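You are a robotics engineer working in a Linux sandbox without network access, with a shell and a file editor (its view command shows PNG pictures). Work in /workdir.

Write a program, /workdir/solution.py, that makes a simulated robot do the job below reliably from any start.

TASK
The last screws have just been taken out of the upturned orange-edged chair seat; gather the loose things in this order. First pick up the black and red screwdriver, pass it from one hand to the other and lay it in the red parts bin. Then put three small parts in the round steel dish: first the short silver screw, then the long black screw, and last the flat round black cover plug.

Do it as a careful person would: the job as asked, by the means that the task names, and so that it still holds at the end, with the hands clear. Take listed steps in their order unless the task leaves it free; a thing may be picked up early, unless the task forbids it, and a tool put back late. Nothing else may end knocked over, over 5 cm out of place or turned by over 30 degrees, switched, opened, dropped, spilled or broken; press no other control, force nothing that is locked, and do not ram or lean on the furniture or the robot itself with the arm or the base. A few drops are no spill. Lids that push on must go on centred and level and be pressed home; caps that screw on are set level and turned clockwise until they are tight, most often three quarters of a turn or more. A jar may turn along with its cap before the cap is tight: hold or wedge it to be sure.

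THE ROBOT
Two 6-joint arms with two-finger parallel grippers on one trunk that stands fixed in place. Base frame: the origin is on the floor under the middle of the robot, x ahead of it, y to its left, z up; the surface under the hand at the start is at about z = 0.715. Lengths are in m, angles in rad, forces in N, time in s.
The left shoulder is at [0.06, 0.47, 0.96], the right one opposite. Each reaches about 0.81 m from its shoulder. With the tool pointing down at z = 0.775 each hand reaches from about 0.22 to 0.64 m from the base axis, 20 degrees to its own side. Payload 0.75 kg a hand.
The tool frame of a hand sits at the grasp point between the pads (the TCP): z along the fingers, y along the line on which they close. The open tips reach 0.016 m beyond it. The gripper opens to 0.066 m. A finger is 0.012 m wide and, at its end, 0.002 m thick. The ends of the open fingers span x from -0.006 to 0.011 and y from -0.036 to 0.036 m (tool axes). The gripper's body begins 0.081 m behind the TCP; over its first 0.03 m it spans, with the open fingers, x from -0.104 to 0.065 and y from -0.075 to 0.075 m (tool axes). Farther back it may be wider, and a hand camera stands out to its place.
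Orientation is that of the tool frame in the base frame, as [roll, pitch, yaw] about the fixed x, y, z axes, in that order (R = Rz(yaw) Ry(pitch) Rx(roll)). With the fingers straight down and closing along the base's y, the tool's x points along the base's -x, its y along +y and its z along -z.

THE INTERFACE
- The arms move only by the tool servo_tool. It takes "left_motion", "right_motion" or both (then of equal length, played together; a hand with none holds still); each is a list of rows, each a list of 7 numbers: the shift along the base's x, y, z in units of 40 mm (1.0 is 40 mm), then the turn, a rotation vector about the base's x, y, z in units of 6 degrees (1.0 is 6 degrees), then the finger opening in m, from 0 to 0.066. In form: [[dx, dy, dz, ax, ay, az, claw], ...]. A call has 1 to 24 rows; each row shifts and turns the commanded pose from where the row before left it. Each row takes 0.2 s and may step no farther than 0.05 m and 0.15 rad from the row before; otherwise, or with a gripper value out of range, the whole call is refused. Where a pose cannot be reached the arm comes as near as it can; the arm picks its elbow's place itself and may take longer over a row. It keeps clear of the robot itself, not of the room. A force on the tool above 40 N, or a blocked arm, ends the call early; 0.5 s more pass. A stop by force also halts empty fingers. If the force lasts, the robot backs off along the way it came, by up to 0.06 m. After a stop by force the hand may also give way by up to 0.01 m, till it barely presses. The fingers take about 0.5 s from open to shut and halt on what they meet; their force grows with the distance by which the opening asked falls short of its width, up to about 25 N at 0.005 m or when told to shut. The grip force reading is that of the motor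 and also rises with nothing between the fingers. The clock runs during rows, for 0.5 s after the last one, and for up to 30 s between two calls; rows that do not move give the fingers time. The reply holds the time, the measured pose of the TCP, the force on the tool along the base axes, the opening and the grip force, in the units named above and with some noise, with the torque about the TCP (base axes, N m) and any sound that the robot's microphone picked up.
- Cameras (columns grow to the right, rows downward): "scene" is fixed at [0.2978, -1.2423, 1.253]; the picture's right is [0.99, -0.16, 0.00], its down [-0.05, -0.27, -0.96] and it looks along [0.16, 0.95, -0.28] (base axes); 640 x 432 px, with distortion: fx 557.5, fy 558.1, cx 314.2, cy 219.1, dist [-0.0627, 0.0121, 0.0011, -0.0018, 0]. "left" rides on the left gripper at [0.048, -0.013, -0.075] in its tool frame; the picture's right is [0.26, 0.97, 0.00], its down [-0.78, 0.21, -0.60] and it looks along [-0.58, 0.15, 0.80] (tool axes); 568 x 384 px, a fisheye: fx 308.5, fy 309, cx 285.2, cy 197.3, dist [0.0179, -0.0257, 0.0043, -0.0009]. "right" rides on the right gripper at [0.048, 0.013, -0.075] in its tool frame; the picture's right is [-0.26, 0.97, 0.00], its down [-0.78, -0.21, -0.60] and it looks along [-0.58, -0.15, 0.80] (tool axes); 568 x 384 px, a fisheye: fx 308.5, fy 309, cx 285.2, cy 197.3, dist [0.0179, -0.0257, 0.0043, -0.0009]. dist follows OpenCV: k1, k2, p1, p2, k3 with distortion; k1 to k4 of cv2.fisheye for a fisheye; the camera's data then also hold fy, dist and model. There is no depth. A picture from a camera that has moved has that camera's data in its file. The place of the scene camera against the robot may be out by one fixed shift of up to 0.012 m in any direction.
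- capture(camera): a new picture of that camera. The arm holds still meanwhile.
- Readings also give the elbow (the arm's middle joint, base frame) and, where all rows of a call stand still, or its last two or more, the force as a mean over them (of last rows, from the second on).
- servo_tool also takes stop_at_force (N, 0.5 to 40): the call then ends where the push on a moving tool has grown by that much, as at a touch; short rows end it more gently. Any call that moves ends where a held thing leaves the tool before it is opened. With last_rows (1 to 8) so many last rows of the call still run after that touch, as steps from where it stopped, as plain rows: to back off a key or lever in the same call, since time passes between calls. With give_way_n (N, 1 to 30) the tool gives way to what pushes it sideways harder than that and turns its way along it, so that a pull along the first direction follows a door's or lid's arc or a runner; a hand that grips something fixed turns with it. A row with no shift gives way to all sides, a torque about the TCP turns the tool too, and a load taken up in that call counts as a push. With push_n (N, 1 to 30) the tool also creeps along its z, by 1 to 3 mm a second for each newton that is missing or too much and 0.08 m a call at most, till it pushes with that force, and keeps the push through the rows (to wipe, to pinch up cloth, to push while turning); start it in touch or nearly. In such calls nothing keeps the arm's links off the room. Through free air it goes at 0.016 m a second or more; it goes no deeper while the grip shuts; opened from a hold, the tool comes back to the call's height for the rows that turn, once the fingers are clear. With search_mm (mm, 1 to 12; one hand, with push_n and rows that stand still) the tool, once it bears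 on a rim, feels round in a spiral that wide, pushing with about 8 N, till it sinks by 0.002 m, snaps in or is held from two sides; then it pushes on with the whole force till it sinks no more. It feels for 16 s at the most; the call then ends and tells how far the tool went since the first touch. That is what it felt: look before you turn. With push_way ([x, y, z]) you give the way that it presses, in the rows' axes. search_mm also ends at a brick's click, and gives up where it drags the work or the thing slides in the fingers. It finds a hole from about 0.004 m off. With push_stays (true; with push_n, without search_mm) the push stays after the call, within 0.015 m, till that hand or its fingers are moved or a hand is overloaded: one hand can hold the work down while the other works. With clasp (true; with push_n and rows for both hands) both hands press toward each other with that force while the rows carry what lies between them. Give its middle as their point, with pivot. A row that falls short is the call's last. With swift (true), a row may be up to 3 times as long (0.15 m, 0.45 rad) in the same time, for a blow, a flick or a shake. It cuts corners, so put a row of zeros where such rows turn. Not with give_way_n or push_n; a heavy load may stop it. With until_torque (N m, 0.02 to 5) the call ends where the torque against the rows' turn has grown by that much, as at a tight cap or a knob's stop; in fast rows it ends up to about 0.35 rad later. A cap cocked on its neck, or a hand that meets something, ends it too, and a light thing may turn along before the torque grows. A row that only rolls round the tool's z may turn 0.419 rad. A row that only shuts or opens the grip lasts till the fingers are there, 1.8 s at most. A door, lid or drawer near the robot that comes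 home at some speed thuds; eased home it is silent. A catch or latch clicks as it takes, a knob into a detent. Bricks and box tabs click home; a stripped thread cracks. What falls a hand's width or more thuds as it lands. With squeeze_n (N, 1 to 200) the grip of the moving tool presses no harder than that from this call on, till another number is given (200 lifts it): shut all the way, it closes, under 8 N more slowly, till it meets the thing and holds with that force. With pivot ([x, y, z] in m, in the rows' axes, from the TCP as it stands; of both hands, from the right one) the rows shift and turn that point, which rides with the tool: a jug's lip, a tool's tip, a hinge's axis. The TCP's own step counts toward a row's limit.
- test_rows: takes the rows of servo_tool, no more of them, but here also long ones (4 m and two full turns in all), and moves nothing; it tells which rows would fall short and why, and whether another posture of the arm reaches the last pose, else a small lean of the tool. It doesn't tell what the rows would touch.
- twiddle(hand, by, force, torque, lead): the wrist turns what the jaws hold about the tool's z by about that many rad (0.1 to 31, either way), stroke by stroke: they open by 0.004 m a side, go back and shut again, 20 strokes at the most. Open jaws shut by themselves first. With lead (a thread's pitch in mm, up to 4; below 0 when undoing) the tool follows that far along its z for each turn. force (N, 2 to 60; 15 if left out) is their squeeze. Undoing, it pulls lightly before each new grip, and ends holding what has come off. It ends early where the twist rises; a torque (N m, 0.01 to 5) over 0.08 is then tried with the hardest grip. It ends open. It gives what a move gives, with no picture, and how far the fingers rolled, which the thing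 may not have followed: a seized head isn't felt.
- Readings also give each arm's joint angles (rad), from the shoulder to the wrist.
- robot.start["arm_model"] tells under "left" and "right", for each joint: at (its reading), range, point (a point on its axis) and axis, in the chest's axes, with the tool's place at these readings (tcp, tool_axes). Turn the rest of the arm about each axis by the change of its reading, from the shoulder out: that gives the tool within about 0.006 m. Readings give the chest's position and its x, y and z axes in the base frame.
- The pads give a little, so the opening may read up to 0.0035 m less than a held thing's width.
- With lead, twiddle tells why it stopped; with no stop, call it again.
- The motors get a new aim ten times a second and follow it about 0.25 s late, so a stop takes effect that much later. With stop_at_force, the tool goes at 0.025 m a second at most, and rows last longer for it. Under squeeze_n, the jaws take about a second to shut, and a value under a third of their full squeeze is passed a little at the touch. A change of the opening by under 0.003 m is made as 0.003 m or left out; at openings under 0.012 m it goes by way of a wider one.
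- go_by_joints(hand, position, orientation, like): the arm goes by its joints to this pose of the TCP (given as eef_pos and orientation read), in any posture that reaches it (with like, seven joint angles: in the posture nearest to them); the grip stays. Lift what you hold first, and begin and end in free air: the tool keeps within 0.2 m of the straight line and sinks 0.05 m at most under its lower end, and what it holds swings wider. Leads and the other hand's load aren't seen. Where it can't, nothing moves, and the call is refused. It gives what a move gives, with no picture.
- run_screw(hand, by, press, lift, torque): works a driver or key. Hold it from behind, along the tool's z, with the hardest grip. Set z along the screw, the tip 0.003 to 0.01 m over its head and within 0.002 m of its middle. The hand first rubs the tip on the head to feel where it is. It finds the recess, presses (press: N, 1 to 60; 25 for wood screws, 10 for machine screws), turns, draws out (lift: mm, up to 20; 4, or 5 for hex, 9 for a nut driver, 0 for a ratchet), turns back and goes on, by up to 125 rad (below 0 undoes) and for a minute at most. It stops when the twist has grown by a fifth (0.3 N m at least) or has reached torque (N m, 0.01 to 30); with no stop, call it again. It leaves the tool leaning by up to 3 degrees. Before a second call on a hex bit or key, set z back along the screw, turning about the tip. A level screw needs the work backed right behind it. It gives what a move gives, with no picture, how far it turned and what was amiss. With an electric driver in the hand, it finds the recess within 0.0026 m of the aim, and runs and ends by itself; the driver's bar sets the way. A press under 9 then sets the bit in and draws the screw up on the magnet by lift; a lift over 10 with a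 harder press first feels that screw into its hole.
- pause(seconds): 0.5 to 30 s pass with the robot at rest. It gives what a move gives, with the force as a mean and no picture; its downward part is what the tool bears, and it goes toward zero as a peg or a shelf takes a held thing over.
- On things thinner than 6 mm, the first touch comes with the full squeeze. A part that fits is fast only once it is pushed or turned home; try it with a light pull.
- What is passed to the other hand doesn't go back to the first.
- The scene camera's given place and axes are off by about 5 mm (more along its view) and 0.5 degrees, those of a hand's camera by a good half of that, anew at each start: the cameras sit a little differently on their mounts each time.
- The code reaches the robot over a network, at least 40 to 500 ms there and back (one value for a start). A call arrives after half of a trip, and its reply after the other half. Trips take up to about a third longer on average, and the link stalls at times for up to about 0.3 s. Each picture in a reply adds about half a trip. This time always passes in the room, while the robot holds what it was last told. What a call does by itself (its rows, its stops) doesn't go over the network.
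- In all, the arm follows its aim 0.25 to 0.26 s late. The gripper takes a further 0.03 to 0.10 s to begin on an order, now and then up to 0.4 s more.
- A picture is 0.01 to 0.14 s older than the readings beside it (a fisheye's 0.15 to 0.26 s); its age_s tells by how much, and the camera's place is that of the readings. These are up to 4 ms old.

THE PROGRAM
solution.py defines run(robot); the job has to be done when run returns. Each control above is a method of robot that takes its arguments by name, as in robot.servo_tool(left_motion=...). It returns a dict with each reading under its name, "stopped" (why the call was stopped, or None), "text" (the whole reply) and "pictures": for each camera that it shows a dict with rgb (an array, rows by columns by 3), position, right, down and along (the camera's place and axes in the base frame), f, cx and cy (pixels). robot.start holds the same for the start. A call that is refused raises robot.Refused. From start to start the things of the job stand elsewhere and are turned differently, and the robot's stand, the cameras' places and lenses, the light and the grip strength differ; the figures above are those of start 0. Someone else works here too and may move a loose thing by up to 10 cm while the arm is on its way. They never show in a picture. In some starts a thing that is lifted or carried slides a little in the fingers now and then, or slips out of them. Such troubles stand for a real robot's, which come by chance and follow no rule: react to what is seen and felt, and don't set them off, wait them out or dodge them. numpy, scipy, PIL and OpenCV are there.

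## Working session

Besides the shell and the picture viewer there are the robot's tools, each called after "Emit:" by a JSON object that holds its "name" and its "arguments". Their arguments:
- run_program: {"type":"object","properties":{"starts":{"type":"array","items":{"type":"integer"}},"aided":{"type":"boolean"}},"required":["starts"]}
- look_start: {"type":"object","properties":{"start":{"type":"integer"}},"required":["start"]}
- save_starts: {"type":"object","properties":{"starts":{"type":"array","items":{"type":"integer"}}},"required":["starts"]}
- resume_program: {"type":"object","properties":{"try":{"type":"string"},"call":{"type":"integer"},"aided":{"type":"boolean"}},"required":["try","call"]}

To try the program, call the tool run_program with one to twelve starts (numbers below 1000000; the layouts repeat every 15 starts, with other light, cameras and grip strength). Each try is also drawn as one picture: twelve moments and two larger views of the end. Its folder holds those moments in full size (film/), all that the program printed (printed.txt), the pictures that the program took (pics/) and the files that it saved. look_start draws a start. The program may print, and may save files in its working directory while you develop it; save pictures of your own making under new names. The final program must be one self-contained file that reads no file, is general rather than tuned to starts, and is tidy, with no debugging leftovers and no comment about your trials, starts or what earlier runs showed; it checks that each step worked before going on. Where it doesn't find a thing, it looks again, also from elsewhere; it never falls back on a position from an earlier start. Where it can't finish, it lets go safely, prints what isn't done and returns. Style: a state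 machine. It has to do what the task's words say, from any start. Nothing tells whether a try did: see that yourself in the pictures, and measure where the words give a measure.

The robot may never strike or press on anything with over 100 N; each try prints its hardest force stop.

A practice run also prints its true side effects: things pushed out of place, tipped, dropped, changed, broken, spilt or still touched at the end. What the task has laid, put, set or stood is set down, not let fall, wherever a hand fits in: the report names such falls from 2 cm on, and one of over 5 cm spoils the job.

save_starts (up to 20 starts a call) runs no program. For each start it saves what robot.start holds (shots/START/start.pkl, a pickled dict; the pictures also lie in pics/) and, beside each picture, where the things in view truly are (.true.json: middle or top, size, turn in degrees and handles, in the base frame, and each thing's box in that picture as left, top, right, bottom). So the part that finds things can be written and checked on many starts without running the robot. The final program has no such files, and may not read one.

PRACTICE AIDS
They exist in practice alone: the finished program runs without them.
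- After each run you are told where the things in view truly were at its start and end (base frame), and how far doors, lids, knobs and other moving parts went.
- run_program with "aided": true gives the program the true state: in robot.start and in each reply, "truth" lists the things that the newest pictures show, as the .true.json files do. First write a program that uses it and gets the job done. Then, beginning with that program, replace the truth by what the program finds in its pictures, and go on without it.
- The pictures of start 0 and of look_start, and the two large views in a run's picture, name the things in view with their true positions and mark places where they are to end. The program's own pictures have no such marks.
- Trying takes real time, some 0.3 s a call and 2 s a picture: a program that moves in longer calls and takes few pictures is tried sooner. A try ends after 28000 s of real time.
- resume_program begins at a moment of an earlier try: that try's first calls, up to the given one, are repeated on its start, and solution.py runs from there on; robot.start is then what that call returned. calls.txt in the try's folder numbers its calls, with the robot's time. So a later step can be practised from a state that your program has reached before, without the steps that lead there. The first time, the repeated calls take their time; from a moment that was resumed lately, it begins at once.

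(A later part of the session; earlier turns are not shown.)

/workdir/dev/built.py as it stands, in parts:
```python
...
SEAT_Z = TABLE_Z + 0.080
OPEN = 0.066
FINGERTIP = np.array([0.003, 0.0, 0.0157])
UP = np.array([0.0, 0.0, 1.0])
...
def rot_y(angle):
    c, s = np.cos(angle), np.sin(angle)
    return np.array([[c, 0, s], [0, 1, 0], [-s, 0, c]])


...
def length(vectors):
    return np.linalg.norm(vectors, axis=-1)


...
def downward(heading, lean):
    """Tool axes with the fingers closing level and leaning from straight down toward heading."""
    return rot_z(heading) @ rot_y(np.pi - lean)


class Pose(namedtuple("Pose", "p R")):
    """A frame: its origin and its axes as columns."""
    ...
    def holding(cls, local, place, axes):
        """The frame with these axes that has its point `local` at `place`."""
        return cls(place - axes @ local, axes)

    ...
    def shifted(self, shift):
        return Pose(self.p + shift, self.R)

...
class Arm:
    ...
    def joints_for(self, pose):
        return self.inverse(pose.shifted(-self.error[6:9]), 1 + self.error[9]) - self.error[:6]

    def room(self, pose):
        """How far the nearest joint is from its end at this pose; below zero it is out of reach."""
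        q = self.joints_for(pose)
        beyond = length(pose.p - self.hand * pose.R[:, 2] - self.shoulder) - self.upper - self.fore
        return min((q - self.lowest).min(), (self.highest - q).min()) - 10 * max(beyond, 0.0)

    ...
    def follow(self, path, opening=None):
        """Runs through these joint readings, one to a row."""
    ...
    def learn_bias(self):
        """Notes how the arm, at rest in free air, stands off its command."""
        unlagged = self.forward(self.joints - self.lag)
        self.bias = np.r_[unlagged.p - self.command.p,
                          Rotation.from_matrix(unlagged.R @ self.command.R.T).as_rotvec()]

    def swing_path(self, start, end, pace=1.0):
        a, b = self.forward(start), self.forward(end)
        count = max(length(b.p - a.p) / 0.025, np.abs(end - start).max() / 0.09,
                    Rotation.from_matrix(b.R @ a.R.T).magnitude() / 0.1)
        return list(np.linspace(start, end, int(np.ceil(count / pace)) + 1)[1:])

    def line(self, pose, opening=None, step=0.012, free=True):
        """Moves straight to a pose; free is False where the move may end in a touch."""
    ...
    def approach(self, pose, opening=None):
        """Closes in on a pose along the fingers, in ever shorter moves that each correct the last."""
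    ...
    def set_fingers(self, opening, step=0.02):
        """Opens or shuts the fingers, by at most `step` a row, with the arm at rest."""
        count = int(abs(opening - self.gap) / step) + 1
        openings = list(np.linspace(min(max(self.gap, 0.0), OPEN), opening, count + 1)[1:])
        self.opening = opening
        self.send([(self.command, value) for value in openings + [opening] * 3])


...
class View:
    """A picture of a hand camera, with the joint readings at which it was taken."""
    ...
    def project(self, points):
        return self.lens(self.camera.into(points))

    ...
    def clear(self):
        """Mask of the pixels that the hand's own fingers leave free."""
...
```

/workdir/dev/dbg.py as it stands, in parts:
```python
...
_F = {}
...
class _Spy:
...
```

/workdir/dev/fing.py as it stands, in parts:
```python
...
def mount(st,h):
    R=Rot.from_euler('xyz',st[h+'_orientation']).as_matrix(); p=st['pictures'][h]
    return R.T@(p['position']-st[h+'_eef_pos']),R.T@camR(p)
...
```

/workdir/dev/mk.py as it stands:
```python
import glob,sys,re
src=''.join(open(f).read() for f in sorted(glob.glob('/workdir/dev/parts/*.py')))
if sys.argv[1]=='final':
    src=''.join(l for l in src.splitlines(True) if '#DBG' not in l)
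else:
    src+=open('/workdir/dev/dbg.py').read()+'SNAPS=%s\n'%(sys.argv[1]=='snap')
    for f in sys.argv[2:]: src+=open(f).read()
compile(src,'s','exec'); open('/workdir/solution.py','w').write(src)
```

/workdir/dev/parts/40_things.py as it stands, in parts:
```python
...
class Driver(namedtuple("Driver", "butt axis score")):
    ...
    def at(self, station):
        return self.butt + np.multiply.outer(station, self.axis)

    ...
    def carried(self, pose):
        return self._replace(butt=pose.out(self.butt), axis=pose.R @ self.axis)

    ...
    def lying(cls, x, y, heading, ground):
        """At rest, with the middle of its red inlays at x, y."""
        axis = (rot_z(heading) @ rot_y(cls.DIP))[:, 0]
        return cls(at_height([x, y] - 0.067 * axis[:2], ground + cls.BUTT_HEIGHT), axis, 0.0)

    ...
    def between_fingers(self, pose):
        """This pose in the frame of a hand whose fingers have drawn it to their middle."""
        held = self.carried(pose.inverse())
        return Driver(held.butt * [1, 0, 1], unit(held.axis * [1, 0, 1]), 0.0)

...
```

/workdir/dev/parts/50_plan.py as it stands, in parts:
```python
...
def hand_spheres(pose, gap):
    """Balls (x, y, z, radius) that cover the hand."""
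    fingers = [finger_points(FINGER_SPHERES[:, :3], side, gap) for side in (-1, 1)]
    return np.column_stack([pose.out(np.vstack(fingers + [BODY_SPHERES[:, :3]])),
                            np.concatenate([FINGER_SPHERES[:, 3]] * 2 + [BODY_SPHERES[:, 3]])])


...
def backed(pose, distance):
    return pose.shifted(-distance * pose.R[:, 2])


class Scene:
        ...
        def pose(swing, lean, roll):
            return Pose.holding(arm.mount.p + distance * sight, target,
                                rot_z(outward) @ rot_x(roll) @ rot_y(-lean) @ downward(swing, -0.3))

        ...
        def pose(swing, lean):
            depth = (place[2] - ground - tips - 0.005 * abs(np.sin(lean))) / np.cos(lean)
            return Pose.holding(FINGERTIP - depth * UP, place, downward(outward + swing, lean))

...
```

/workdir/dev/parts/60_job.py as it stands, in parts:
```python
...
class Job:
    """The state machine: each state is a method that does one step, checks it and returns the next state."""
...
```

```bash
cd /workdir/dev && cat parts/20_view.py parts/25_seat.py && cat t11.py load.py ed.py lg.sh pics.py truth.py
```

```text
# ---------------------------------------------------------------- pictures

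def finger_points(points, side, gap):
    """Points of a finger (x, depth from the plane of its tip, z) in the tool frame."""
    return (np.asarray(points) + [0, gap / 2, 0]) * [1, side, 1]


class Sheet(namedtuple("Sheet", "rgb seen corner pitch z")):
    """A picture redrawn on a level plane, with columns along x and rows along y."""

    def place(self, pixels):
        return at_height(self.corner + np.asarray(pixels) * self.pitch, self.z)

    def pixel(self, places):
        return (np.asarray(places)[..., :2] - self.corner) / self.pitch

    def inside(self, outline):
        mask = np.zeros(self.seen.shape, np.uint8)
        return cv2.fillPoly(mask, [np.round(self.pixel(outline)).astype(np.int32)], 1) > 0


class View:
    """A picture of a hand camera, with the joint readings at which it was taken."""

    FINGER_SECTIONS = [(0.0157, -0.002, 0.008, 0.0, 0.0025), (-0.007, -0.0103, 0.0126, 0.002, 0.012),
                       (-0.03, -0.0186, 0.0172, 0.0045, 0.022), (-0.042, -0.023, 0.02, 0.0057, 0.03),
                       (-0.05, -0.026, 0.03, 0.006, 0.04), (-0.058, -0.029, 0.034, 0.006, 0.04),
                       (-0.068, -0.028, 0.031, 0.006, 0.045), (-0.09, -0.02, 0.02, 0.006, 0.045)]

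    def __init__(self, arm, picture):
        self.arm, self.gap, self.rgb = arm, arm.gap, picture["rgb"]
        self.focal = np.array([picture["f"], picture["fy"]])
        self.middle = np.array([picture["cx"], picture["cy"]])
        self.bulge = np.r_[np.asarray(picture["dist"])[3::-1], 1.0]
        self.joints = arm.inverse(stated_pose(picture).then(arm.stated_mount.inverse()))
        self.nudge = np.zeros(6)
        self.patterns = {}
        self.refresh()

    def camera_at(self, error, nudge):
        mount = self.arm.mount.nudged(np.r_[0, 0, 0, error[10:]])
        return self.arm.true_pose(self.joints, error).nudged(nudge).then(mount)

    def refresh(self):
        self.camera = self.camera_at(self.arm.error, self.nudge)

    def lens(self, local):
        off_axis = length(local[..., :2]) + 1e-12
        angle = np.minimum(np.arctan2(off_axis, local[..., 2]), 1.6)
        radius = angle * np.polyval(self.bulge, angle ** 2)
        return self.middle + self.focal * local[..., :2] * (radius / off_axis)[..., None]

    def project(self, points):
        return self.lens(self.camera.into(points))

    def rays(self, pixels):
        flat = (pixels - self.middle) / self.focal
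        radius = angle = length(flat)[..., None] + 1e-12
        for _ in range(8):
            angle = radius / np.polyval(self.bulge, angle ** 2)
        return np.concatenate([flat / radius * np.sin(angle), np.cos(angle)], axis=-1) @ self.camera.R.T

    def slide_to(self, points, z):
        """Slides points along their lines of sight to the height z."""
        sight = points - self.camera.p
        return self.camera.p + sight * ((z - self.camera.p[2]) / sight[..., 2:])

    def target(self, z):
        """The middle of what this view shows well of a level plane."""
        return at_height(self.camera.p + 0.8 * (self.camera.p[2] - z) * self.camera.R[:, 2], z)

    def paint_hull(self, mask, local, value):
        hull = cv2.convexHull(np.round(self.lens(local)).astype(np.int32))
        cv2.fillConvexPoly(mask, hull, value)

    def clear(self):
        """Mask of the pixels that the hand's own fingers leave free."""
        mask = np.ones(self.rgb.shape[:2], np.uint8)
        rings = np.array([[(x, y, z) for x in (x0, x1) for y in np.linspace(y0, y1, 4)]
                          for z, x0, x1, y0, y1 in self.FINGER_SECTIONS])
        for side, k in itertools.product((-1, 1), range(len(rings) - 1)):
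            piece = finger_points(rings[k:k + 2].reshape(-1, 3), side, self.gap)
            self.paint_hull(mask, self.arm.mount.into(piece), 0)
        return cv2.erode(mask, np.ones((7, 7)), borderValue=0)

    def sheet(self, middle, half, pitch, z, coarsest=0.003):
        """The square round `middle` as it would look from above if it all lay at the height z."""
        corner = np.asarray(middle[:2]) - half
        steps = np.arange(int(2 * half / pitch) + 1, dtype=np.float32) * pitch
        local = self.camera.into(at_height(corner + np.dstack(np.meshgrid(steps, steps)), z))
        pixels = self.lens(local).astype(np.float32)
        grain = (local ** 2).sum(-1) / max(self.camera.p[2] - z, 1e-3) / self.focal[0]
        seen = (cv2.remap(self.clear(), pixels, None, cv2.INTER_NEAREST) > 0) & (grain < coarsest)
        smooth = cv2.GaussianBlur(self.rgb, (0, 0), max(0.4 * pitch / grain.min(), 0.3))
        rgb = cv2.remap(smooth, pixels, None, cv2.INTER_CUBIC, borderMode=cv2.BORDER_REPLICATE)
        return Sheet(rgb, seen, corner, pitch, z)


def sample(image, pixels):
    return map_coordinates(image, [pixels[..., 1], pixels[..., 0]], order=1, mode="nearest")


def disc(radius):
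    size = 2 * int(round(radius)) + 1
    return cv2.getStructuringElement(cv2.MORPH_ELLIPSE, (size, size))


def morph(mask, operation, radius):
    return cv2.morphologyEx(mask.astype(np.uint8), operation, disc(radius)) > 0


def tints(rgb, blur=1.0):
    """Log brightness, log of red over green and log of green over blue."""
    logs = np.log(cv2.GaussianBlur(rgb.astype(np.float32), (0, 0), blur) + 6)
    return logs.mean(-1), logs[..., 0] - logs[..., 1], logs[..., 1] - logs[..., 2]


Colours = namedtuple("Colours", "orange red wood dark")


def colours(rgb):
    light, red, yellow = tints(rgb)
    return Colours(orange=(red > 0.6) & (yellow > 0.4), red=(red > 0.38) & (yellow < 0.36),
                   wood=(red > 0.02) & (red < 0.4) & (yellow > 0.17) & (yellow < 0.8),
                   dark=(red < 0.17) & (yellow < 0.17) & (light < np.log(140)))


def largest_patch(mask):
    count, labels, stats, _ = cv2.connectedComponentsWithStats(mask.astype(np.uint8))
    if count < 2:
        return mask
    return labels == 1 + stats[1:, cv2.CC_STAT_AREA].argmax()


# ---------------------------------------------------------------- the seat

class Seat:
    """The seat as an upright prism, from the outline of its orange edge."""

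    def __init__(self, views):
        sheets = [view.sheet((0.75, 0.1), 0.56, 0.004, SEAT_Z, coarsest=0.012) for view in views]
        share = Colours(*np.sum([np.array(colours(sheet.rgb)) & sheet.seen for sheet in sheets], axis=0)
                        / np.maximum(np.sum([sheet.seen for sheet in sheets], axis=0), 1))
        fabric = largest_patch(morph(morph(share.dark > 0.6, cv2.MORPH_CLOSE, 1), cv2.MORPH_OPEN, 5))
        near = cv2.distanceTransform((~fabric).astype(np.uint8), cv2.DIST_L2, 3) * sheets[0].pitch
        edge = (share.orange > 0.3) & (share.wood < 0.2) & (near < 0.1)
        if fabric.sum() < 3000 or edge.sum() < 50:
            raise Trouble("the seat is not in sight")
        hull = cv2.convexHull(cv2.findNonZero((edge | (near < 0.02)).astype(np.uint8)))
        self.outline = sheets[0].place(hull[:, 0])[:, :2]
        self.middle = (self.outline.min(0) + self.outline.max(0)) / 2
        self.normals = np.array([rot_z(a)[:2, 0] for a in np.linspace(0, 2 * np.pi, 32, endpoint=False)])
        self.extents = (self.outline @ self.normals.T).max(0)

    def beyond(self, points):
        """How far points lie outside the outline, seen from above."""
        return (points[..., :2] @ self.normals.T - self.extents).max(-1)

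    def ground(self, point):
        return SEAT_Z if self.beyond(point) < 0 else TABLE_Z

    def surface(self, view, sheet, margin=0.03):
        """The part of a sheet that shows the seat's fabric or the bare table, whichever it is drawn on."""
        if sheet.z >= SEAT_Z:
            free = sheet.inside(self.outline)
        else:
            shadow = np.vstack([self.outline, view.slide_to(at_height(self.outline, SEAT_Z), sheet.z)[:, :2]])
            free = ~sheet.inside(cv2.convexHull(shadow.astype(np.float32))[:, 0])
        return cv2.distanceTransform(free.astype(np.uint8), cv2.DIST_L2, 3) * sheet.pitch > margin
from load import *
from truth import truth
S.LOG=lambda *a: print('   ',*a[1:])
start,arms,views,seat0=pickle.load(open('/workdir/dev/cal_5.pkl','rb')); c0=np.array(views[-1].T['short screw']['centre'][:2])
import copy
def world(s):
    T=truth(s); rb=Fake(pickle.load(open(f'/workdir/shots/{s}/start.pkl','rb'))); L,R=S.Arm(rb,'left'),S.Arm(rb,'right')
    sc=S.Scene(); seat=copy.deepcopy(seat0); d=np.array(T['cross-head screwdriver']['centre'][:2])-[0.166,0.068]-c0; seat.outline=seat.outline+d; seat.extents=seat.extents+seat.normals@d; sc.seat=seat
    b=T['parts bin']; sc.bin=S.Bin(S.Pose(S.at_height(b['centre'],S.TABLE_Z),S.rot_z(np.radians(b['yaw']))),1); sc.dish=S.Dish(S.at_height(T['parts dish']['centre'],S.Dish.FLOOR_Z),1)
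    D=T['cross-head screwdriver']; h=np.radians(D['yaw']); p=np.array(D['centre'][:2])-0.05*np.array([np.cos(h),np.sin(h)])
    return T,L,R,sc,S.Driver.lying(*p,h,S.SEAT_Z),c0+d
if __name__=='__main__':
  for s in map(int,sys.argv[1:]):
    T,L,R,sc,drv,sh=world(s); t=time.time()
    print(s,'bin dist %.2f rel yaw %.0f'%(S.length((sc.bin.place-R.shoulder)[:2]),np.degrees(S.wrap(S.bearing(sc.bin.frame.R[:,1])-R.bearing_to(sc.bin.place)))))
    pose=sc.pinch(L,drv.at(0.062),S.SEAT_Z,0.003,S.bearing(drv.axis),0.03,0.06)
    st,tilt=sc.shaft_grip(R)
    try: sc.meeting(L,drv.between_fingers(pose),R,st,tilt)
    except Exception as e: print('   ',e)
    print('    t',round(time.time()-t))
import sys,glob,pickle,types,time
sys.path.insert(0,'/workdir/dev')
from util import montage
import numpy as np, cv2
np.set_printoptions(precision=4,suppress=True,linewidth=200)
def build(upto='99'):
    src=''.join(open(f).read() for f in sorted(glob.glob('/workdir/dev/parts/*.py')) if f.split('/')[-1][:2]<=upto)
    open('/workdir/dev/built.py','w').write(src)
    return src
build()
import built as S
class Fake:
    def __init__(s,start): s.start=start
def load(path):
    start,log=pickle.load(open(path,'rb'))
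    rb=Fake(start); arms={k:S.Arm(rb,k) for k in ('left','right')}
    views=[]
    for tag,side,gap,pic,T in log:
        arms[side].gap=gap; v=S.View(arms[side],pic); v.tag=tag; v.T=T; views.append(v)
    return start,arms,views
import glob
def sub(n,*pairs):
    p=glob.glob(f'/workdir/dev/parts/{n}*.py')[0]; s=open(p).read()
    for a,b in zip(pairs[::2],pairs[1::2]):
        assert s.count(a)>=1,('missing',a)
        s=s.replace(a,b)
    open(p,'w').write(s)
def between(n,a,b,new):
    p=glob.glob(f'/workdir/dev/parts/{n}*.py')[0]; s=open(p).read()
    i=s.index(a); j=s.index(b,i+1) if b else len(s)
    open(p,'w').write(s[:i]+new+s[j:])
#!/bin/bash
# lg.sh run from-pattern
sed 's/Scene.//; s/.<locals>.cost//; s/.<locals>.<lambda>//; s/array//g; s/np.float[0-9]*//g; s/  */ /g' /workdir/runs/$1/log.txt | sed -n "/${2:-STATE}/,\$p" | grep -v "${3:-lookout}" | cut -c1-220
import sys,glob; sys.path.insert(0,'/workdir/dev')
from util import *
ims=[];lab=[]
for a in sys.argv[1:]:
    d,sl=a.split('@'); fs=sorted(glob.glob(f'/workdir/runs/{d}/pics/*.png'))
    for q in sl.split(','):
        for f in (eval(f'fs[{q}]') if ':' in q else [fs[int(q)]]): ims.append(np.array(Image.open(f).convert('RGB'))); lab.append(d+' '+str(fs.index(f))+' '+f.split('/')[-1])
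montage(ims,3,'/workdir/dev/m.png',lab)
import json,glob,pickle
def truth(s):
    T={}
    for f in glob.glob(f'/workdir/shots/{s}/pics/*.true.json'):
        for t in json.load(open(f))['things']:
            T.setdefault(t['name'],t)
    return T
if __name__=='__main__':
    names=set()
    for s in range(20): names|=set(truth(s))
    print(names)
    for n in ['cross-head screwdriver','parts bin','parts dish','short screw','long screw','cover plug','washer']:
        print(n)
        for s in range(20):
            t=truth(s).get(n)
            print('  ',s,t and (t['centre'],t['size'],t['yaw'],t['tilt'],t['foot_top_z']))
    for s in range(20):
        d=pickle.load(open(f'shots/{s}/start.pkl','rb'))
        print(s,d['left_eef_pos'],d['left_orientation'],d['right_eef_pos'],d['right_orientation'],d['chest position'],d['pictures']['scene']['position'],d['pictures']['scene']['along'])
```

```bash
cd /workdir/dev && cat > x1.py <<'EOF'
def run(robot):
    _F.clear()
    robot.start['pictures']={k:robot.capture(camera=k)['pictures'][k] for k in ('left','right')}
    job=Job(_Spy(robot)); a=job.left
    a.error=np.array([ -5. , 2. , -3.5, 0. , 30.3, -63.8, 3.6, -1.7, -0.7, 1.7, -0.3, 1. , 1.4])/1000
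    def tr():
        return [t for t in robot.capture(camera='scene')['truth'] if 'driver' in t['name']][0]
    for s in (0.045,0.032,0.018,0.095,0.11,0.121,0.135):
      try:
        T=tr(); h=np.radians(T['yaw']); d=Driver.lying(*(np.array(T['centre'][:2])-0.05*np.array([np.cos(h),np.sin(h)])),h,SEAT_Z)
        p=d.at(s); pose=Pose.holding(FINGERTIP-(p[2]-SEAT_Z-0.003)*UP,p,downward(h+np.pi,0.2))
        a.follow(a.swing_path(a.joints,a.joints_for(backed(pose,0.06))),0.06); a.learn_bias(); a.approach(pose); a.set_fingers(0,0.006); g=a.gap
        held=d.between_fingers(a.pose)
        a.line(pose.shifted(0.07*UP)); T1=tr(); e1=np.array(T1['centre'])-held.carried(a.pose).place
        a.line(pose.shifted([0,0.08,0.07]),step=0.025); a.line(pose.shifted(0.07*UP),step=0.025); robot.pause(seconds=25); T2=tr(); e2=np.array(T2['centre'])-held.carried(a.pose).place
        print(s,'gap',g,a.gap,(e1*1000).round(),T1['tilt'],(e2*1000).round(),T2['tilt'],T2['foot_top_z'])
        a.line(pose.shifted(0.02*UP)); a.line(pose.shifted(0.002*UP),free=False); a.set_fingers(0.05,0.006); a.line(backed(pose,0.06))
      except Trouble as e:
        print(s,e); a.set_fingers(0.06); a.line(backed(pose,0.06))
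EOF
python mk.py snap x1.py; sed -n 24,32p ../runs/008_start13/calls.txt | cut -c1-150
```

```text
24 55.4 s capture
25 72.3 s servo_tool
26 77.0 s servo_tool
27 77.6 s capture
28 82.5 s servo_tool
29 83.1 s capture
30 86.4 s servo_tool
31 88.9 s servo_tool
32 91.3 s servo_tool
```

Emit:
{"name": "resume_program", "arguments": {"try": "008_start13", "call": 28, "aided": true}}

```text
start 13: the program ran to its end; ended at 514 s after 118 calls; force stops 0; side effects: none; picture: runs/010_start13/film.png
truly, at the start (base frame, m): cross-head screwdriver middle [0.557, 0.268, 0.808], turned -172.0 degrees; parts bin middle [0.639, -0.237, 0.777], turned 139.0 degrees; short screw middle [0.391, 0.2, 0.802], turned -90.0 degrees; parts dish middle [0.32, -0.159, 0.727], turned 67.0 degrees; long screw middle [0.41, 0.08, 0.8], turned -90.0 degrees; cover plug middle [0.268, 0.033, 0.719], turned -166.0 degrees; front left wheel pair middle [0.4, 0.918, 0.964], turned to 0.0 degrees (shut 0.0, open 360.0); castor middle [0.423, 0.934, 0.965], turned -70.0 degrees; castor middle [0.343, 1.025, 0.965], turned -120.0 degrees; front right wheel pair middle [0.316, 1.032, 0.964], turned to 0.0 degrees (shut 0.0, open 360.0); front right castor hole middle [0.637, 0.903, 0.981], turned to 0.0 degrees (shut 0.0, open 360.0); washer middle [0.291, -0.25, 0.716], turned -90.0 degrees
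truly, at the end (base frame, m): cross-head screwdriver middle [0.54, 0.272, 0.808], turned -174.0 degrees; parts bin middle [0.639, -0.237, 0.777], turned 139.0 degrees; short screw middle [0.391, 0.2, 0.802], turned -90.0 degrees; parts dish middle [0.32, -0.159, 0.727], turned 67.0 degrees; long screw middle [0.41, 0.08, 0.8], turned -90.0 degrees; cover plug middle [0.268, 0.033, 0.719], turned -166.0 degrees; back left armrest hole middle [0.513, 0.372, 0.787], slid to -0.0001 (shut 0.0, open 0.0); chair seat middle [0.575, 0.21, 0.763], turned -90.0 degrees; back right plate hole middle [0.659, 0.142, 0.787], slid to -0.0001 (shut 0.0, open 0.0); washer middle [0.291, -0.25, 0.716], turned -90.0 degrees; swivel seat middle [0.509, 0.338, 0.438], turned to 0.0 degrees (shut 0.0, open 360.0); seat plate middle [0.645, -0.635, 0.746], turned -90.0 degrees
truly, parts that move: front left wheel pair turns from 0 (shut) to 360 (open) degrees: 0 at the start, 0 to 0 on the way, 0 at the end; front right wheel pair turns from 0 (shut) to 360 (open) degrees: 0 at the start, 0 to 0 on the way, 0 at the end; front right castor hole turns from 0 (shut) to 360 (open) degrees: 0 at the start, 0 to 0 on the way, 0 at the end; front left plate hole slides from 0 (shut) to 0 (open) mm: -0 at the start, -0 to -0 on the way, -0 at the end; front right plate hole slides from 0 (shut) to 0 (open) mm: -0 at the start, -0 to -0 on the way, -0 at the end; front left armrest hole slides from 0 (shut) to 0 (open) mm: -0 at the start, -0 to -0 on the way, -0 at the end; front right armrest hole slides from 0 (shut) to 0 (open) mm: -0 at the start, -0 to -0 on the way, -0 at the end; back left armrest hole slides from 0 (shut) to 0 (open) mm: -0 at the start, -0.1 to -0 on the way, -0.1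 at the end
0.045 gap 0.0318 0.0318 [-0. -0.  3.] 2 [ 1. -1.  1.] 3 [0.855, 0.901]
0.032 gap 0.0321 0.0321 [ 0. -0.  3.] 2 [ 0. -1. -1.] 4 [0.854, 0.902]
0.018 gap 0.03 0.03 [-0.  2.  3.] 3 [0. 0. 1.] 3 [0.859, 0.903]
0.095 gap 0.0243 0.0243 [0. 1. 3.] 2 [ 2. -1.  2.] 3 [0.855, 0.9]
0.11 gap 0.0222 0.0222 [0. 0. 3.] 2 [ 1. -1.  2.] 3 [0.86, 0.905]
0.121 gap 0.0243 0.0243 [-1.  0.  3.] 2 [ 1. -1.  2.] 0 [0.864, 0.898]
0.135 gap 0.0228 0.0228 [2. 0. 3.] 3 [ 3. -1.  2.] 3 [0.859, 0.903]
```

```bash
cd /workdir/dev && ls ../runs/008_start13/pics | tail -24 | grep png; ls ../runs/008_start13/film; ls ../runs; python pics.py 008_start13@-9:
```

```text
017_left.png
021_right.png
023_right.png
026_right.png
028_right.png
031_right.png
035_left.png
038_left.png
053_right.png
058_scene.png
063_left.png
064_scene.png
00_0s.png
01_15s.png
02_30s.png
03_38s.png
04_55s.png
05_78s.png
06_89s.png
07_117s.png
08_132s.png
09_134s.png
10_147s.png
11_161s.png
002_start0
003_start1
004_start7
005_start14
005_start9
006_start1
006_start12
006_start3
006_start5
006_start6
006_start9
007_start0
007_start13
008_start0
008_start13
009_start13
010_start13
```

View /workdir/dev/m.png

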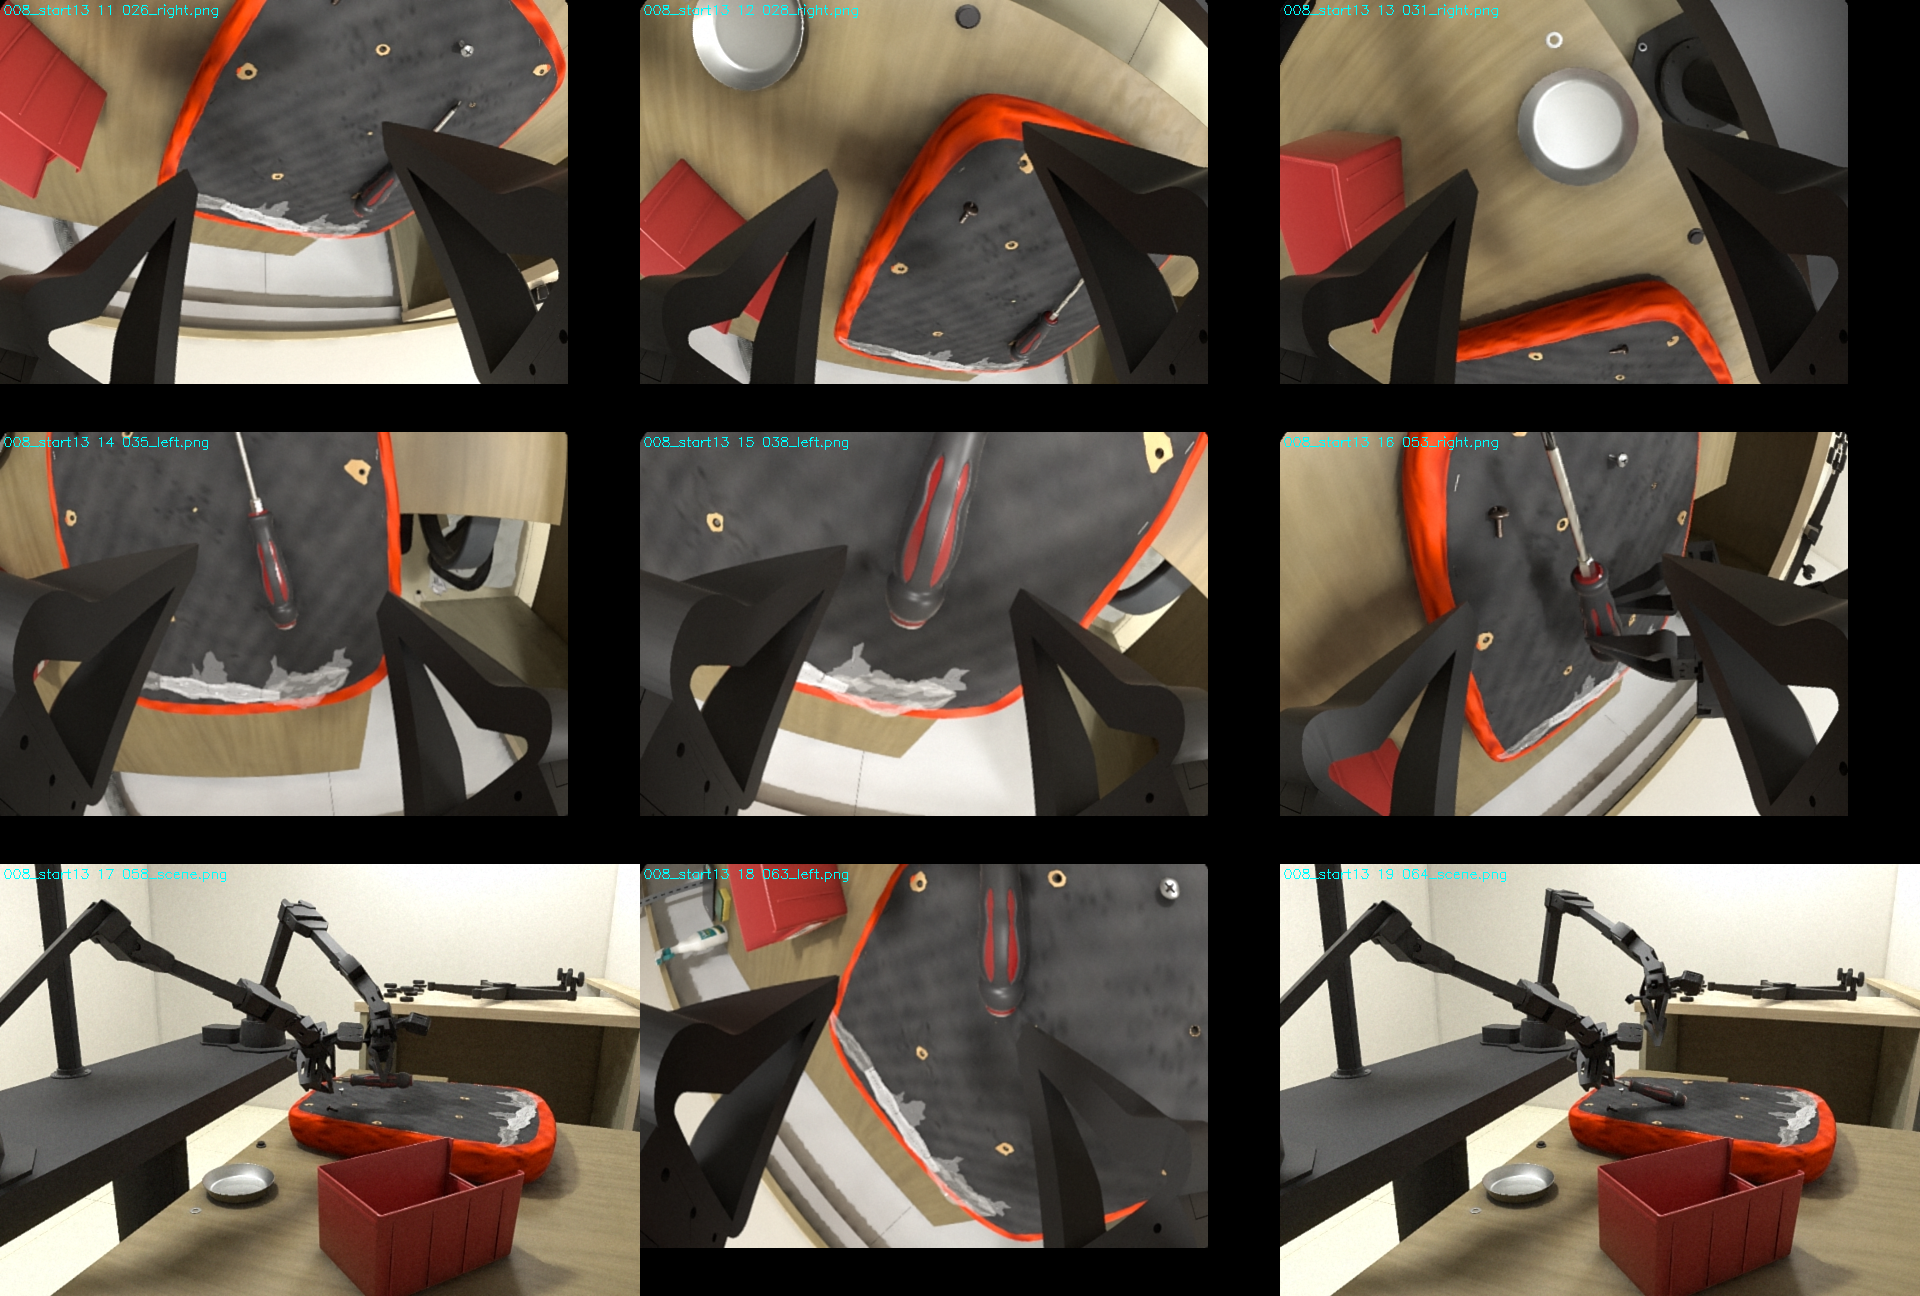

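```bash
cd /workdir/dev && cat > x2.py <<'EOF'
def run(robot):
    _F.clear()
    job=Job(_Spy(robot)); L,R=job.left,job.right
    out=[]
    R.follow(R.swing_path(R.joints,R.joints_for(Pose(np.array([0.40,-0.10,0.98]),downward(0.6,0.0)))),0.03)
    tgt=np.array([0.40,-0.10,1.07])
    Rl=downward(-1.0,1.1)
    p=Pose.holding(L.mount.p+0.22*rot_y(-0.25)[:,2],tgt,Rl)
    print(L.room(p),p.p)
    L.follow(L.swing_path(L.joints,L.joints_for(p)),OPEN)
    for yaw in (-1.0,-1.0+np.pi/2,-1.0+np.pi):
        R.follow(R.swing_path(R.joints,R.joints_for(Pose(np.array([0.40,-0.10,0.98]),downward(yaw,0.0)))),0.03)
        v=View(L,robot.capture(camera='left')['pictures']['left'])
        im=cv2.resize(v.rgb,None,fx=3,fy=3,interpolation=cv2.INTER_CUBIC)
        im=(255*(im/255.)**0.6).astype(np.uint8)
        for s in hand_spheres(R.pose,R.gap)[-8:]:
            c=v.project(s[:3])*3+1; cv2.circle(im,tuple(c.astype(int)),int(3*308*s[3]/length(s[:3]-v.camera.p)),(0,255,0),1)
        for z in (0.0157,-0.081,-0.111):
          for x,y in ((0,0),(0.05,0),(-0.05,0),(-0.1,0),(0,0.05),(0,-0.05)):
            c=v.project(R.pose.out(np.array([x,y,z])))*3+1; cv2.circle(im,tuple(c.astype(int)),3,(255,0,0),-1)
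        c=(v.project(tgt)*3).astype(int); x0=max(c[0]-480,0); y0=max(c[1]-380,0)
        out.append(im[y0:y0+860,x0:x0+960])
    cv2.imwrite('hand.png',np.hstack(out)[...,::-1])
EOF
python mk.py snap x2.py
```

```text
(no output)
```

Emit:
{"name": "run_program", "arguments": {"starts": [13], "aided": true}}

```text
start 13: the program ran to its end; ended at 31 s after 9 calls; force stops 0; side effects: none; picture: runs/011_start13/film.png
truly, at the start (base frame, m): cross-head screwdriver middle [0.557, 0.268, 0.808], turned -172.0 degrees; parts bin middle [0.639, -0.237, 0.777], turned 139.0 degrees; short screw middle [0.391, 0.2, 0.802], turned -90.0 degrees; parts dish middle [0.32, -0.159, 0.727], turned 67.0 degrees; long screw middle [0.41, 0.08, 0.8], turned -90.0 degrees; cover plug middle [0.268, 0.033, 0.719], turned -166.0 degrees; front left wheel pair middle [0.4, 0.918, 0.964], turned to 0.0 degrees (shut 0.0, open 360.0); castor middle [0.423, 0.934, 0.965], turned -70.0 degrees; castor middle [0.343, 1.025, 0.965], turned -120.0 degrees; front right wheel pair middle [0.316, 1.032, 0.964], turned to 0.0 degrees (shut 0.0, open 360.0); front right castor hole middle [0.637, 0.903, 0.981], turned to 0.0 degrees (shut 0.0, open 360.0); washer middle [0.291, -0.25, 0.716], turned -90.0 degrees
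truly, at the end (base frame, m): cross-head screwdriver middle [0.557, 0.268, 0.808], turned -172.0 degrees; parts bin middle [0.639, -0.237, 0.777], turned 139.0 degrees; short screw middle [0.391, 0.2, 0.802], turned -90.0 degrees; parts dish middle [0.32, -0.159, 0.727], turned 67.0 degrees; long screw middle [0.41, 0.08, 0.8], turned -90.0 degrees; cover plug middle [0.268, 0.033, 0.719], turned -166.0 degrees; washer middle [0.291, -0.25, 0.716], turned -90.0 degrees; chair seat middle [0.575, 0.21, 0.763], turned -90.0 degrees
truly, parts that move: front left wheel pair turns from 0 (shut) to 360 (open) degrees: 0 at the start, 0 to 0 on the way, 0 at the end; front right wheel pair turns from 0 (shut) to 360 (open) degrees: 0 at the start, 0 to 0 on the way, 0 at the end; front right castor hole turns from 0 (shut) to 360 (open) degrees: 0 at the start, 0 to 0 on the way, 0 at the end
0.13384062409822 [0.3428 0.0134 1.1278]
```

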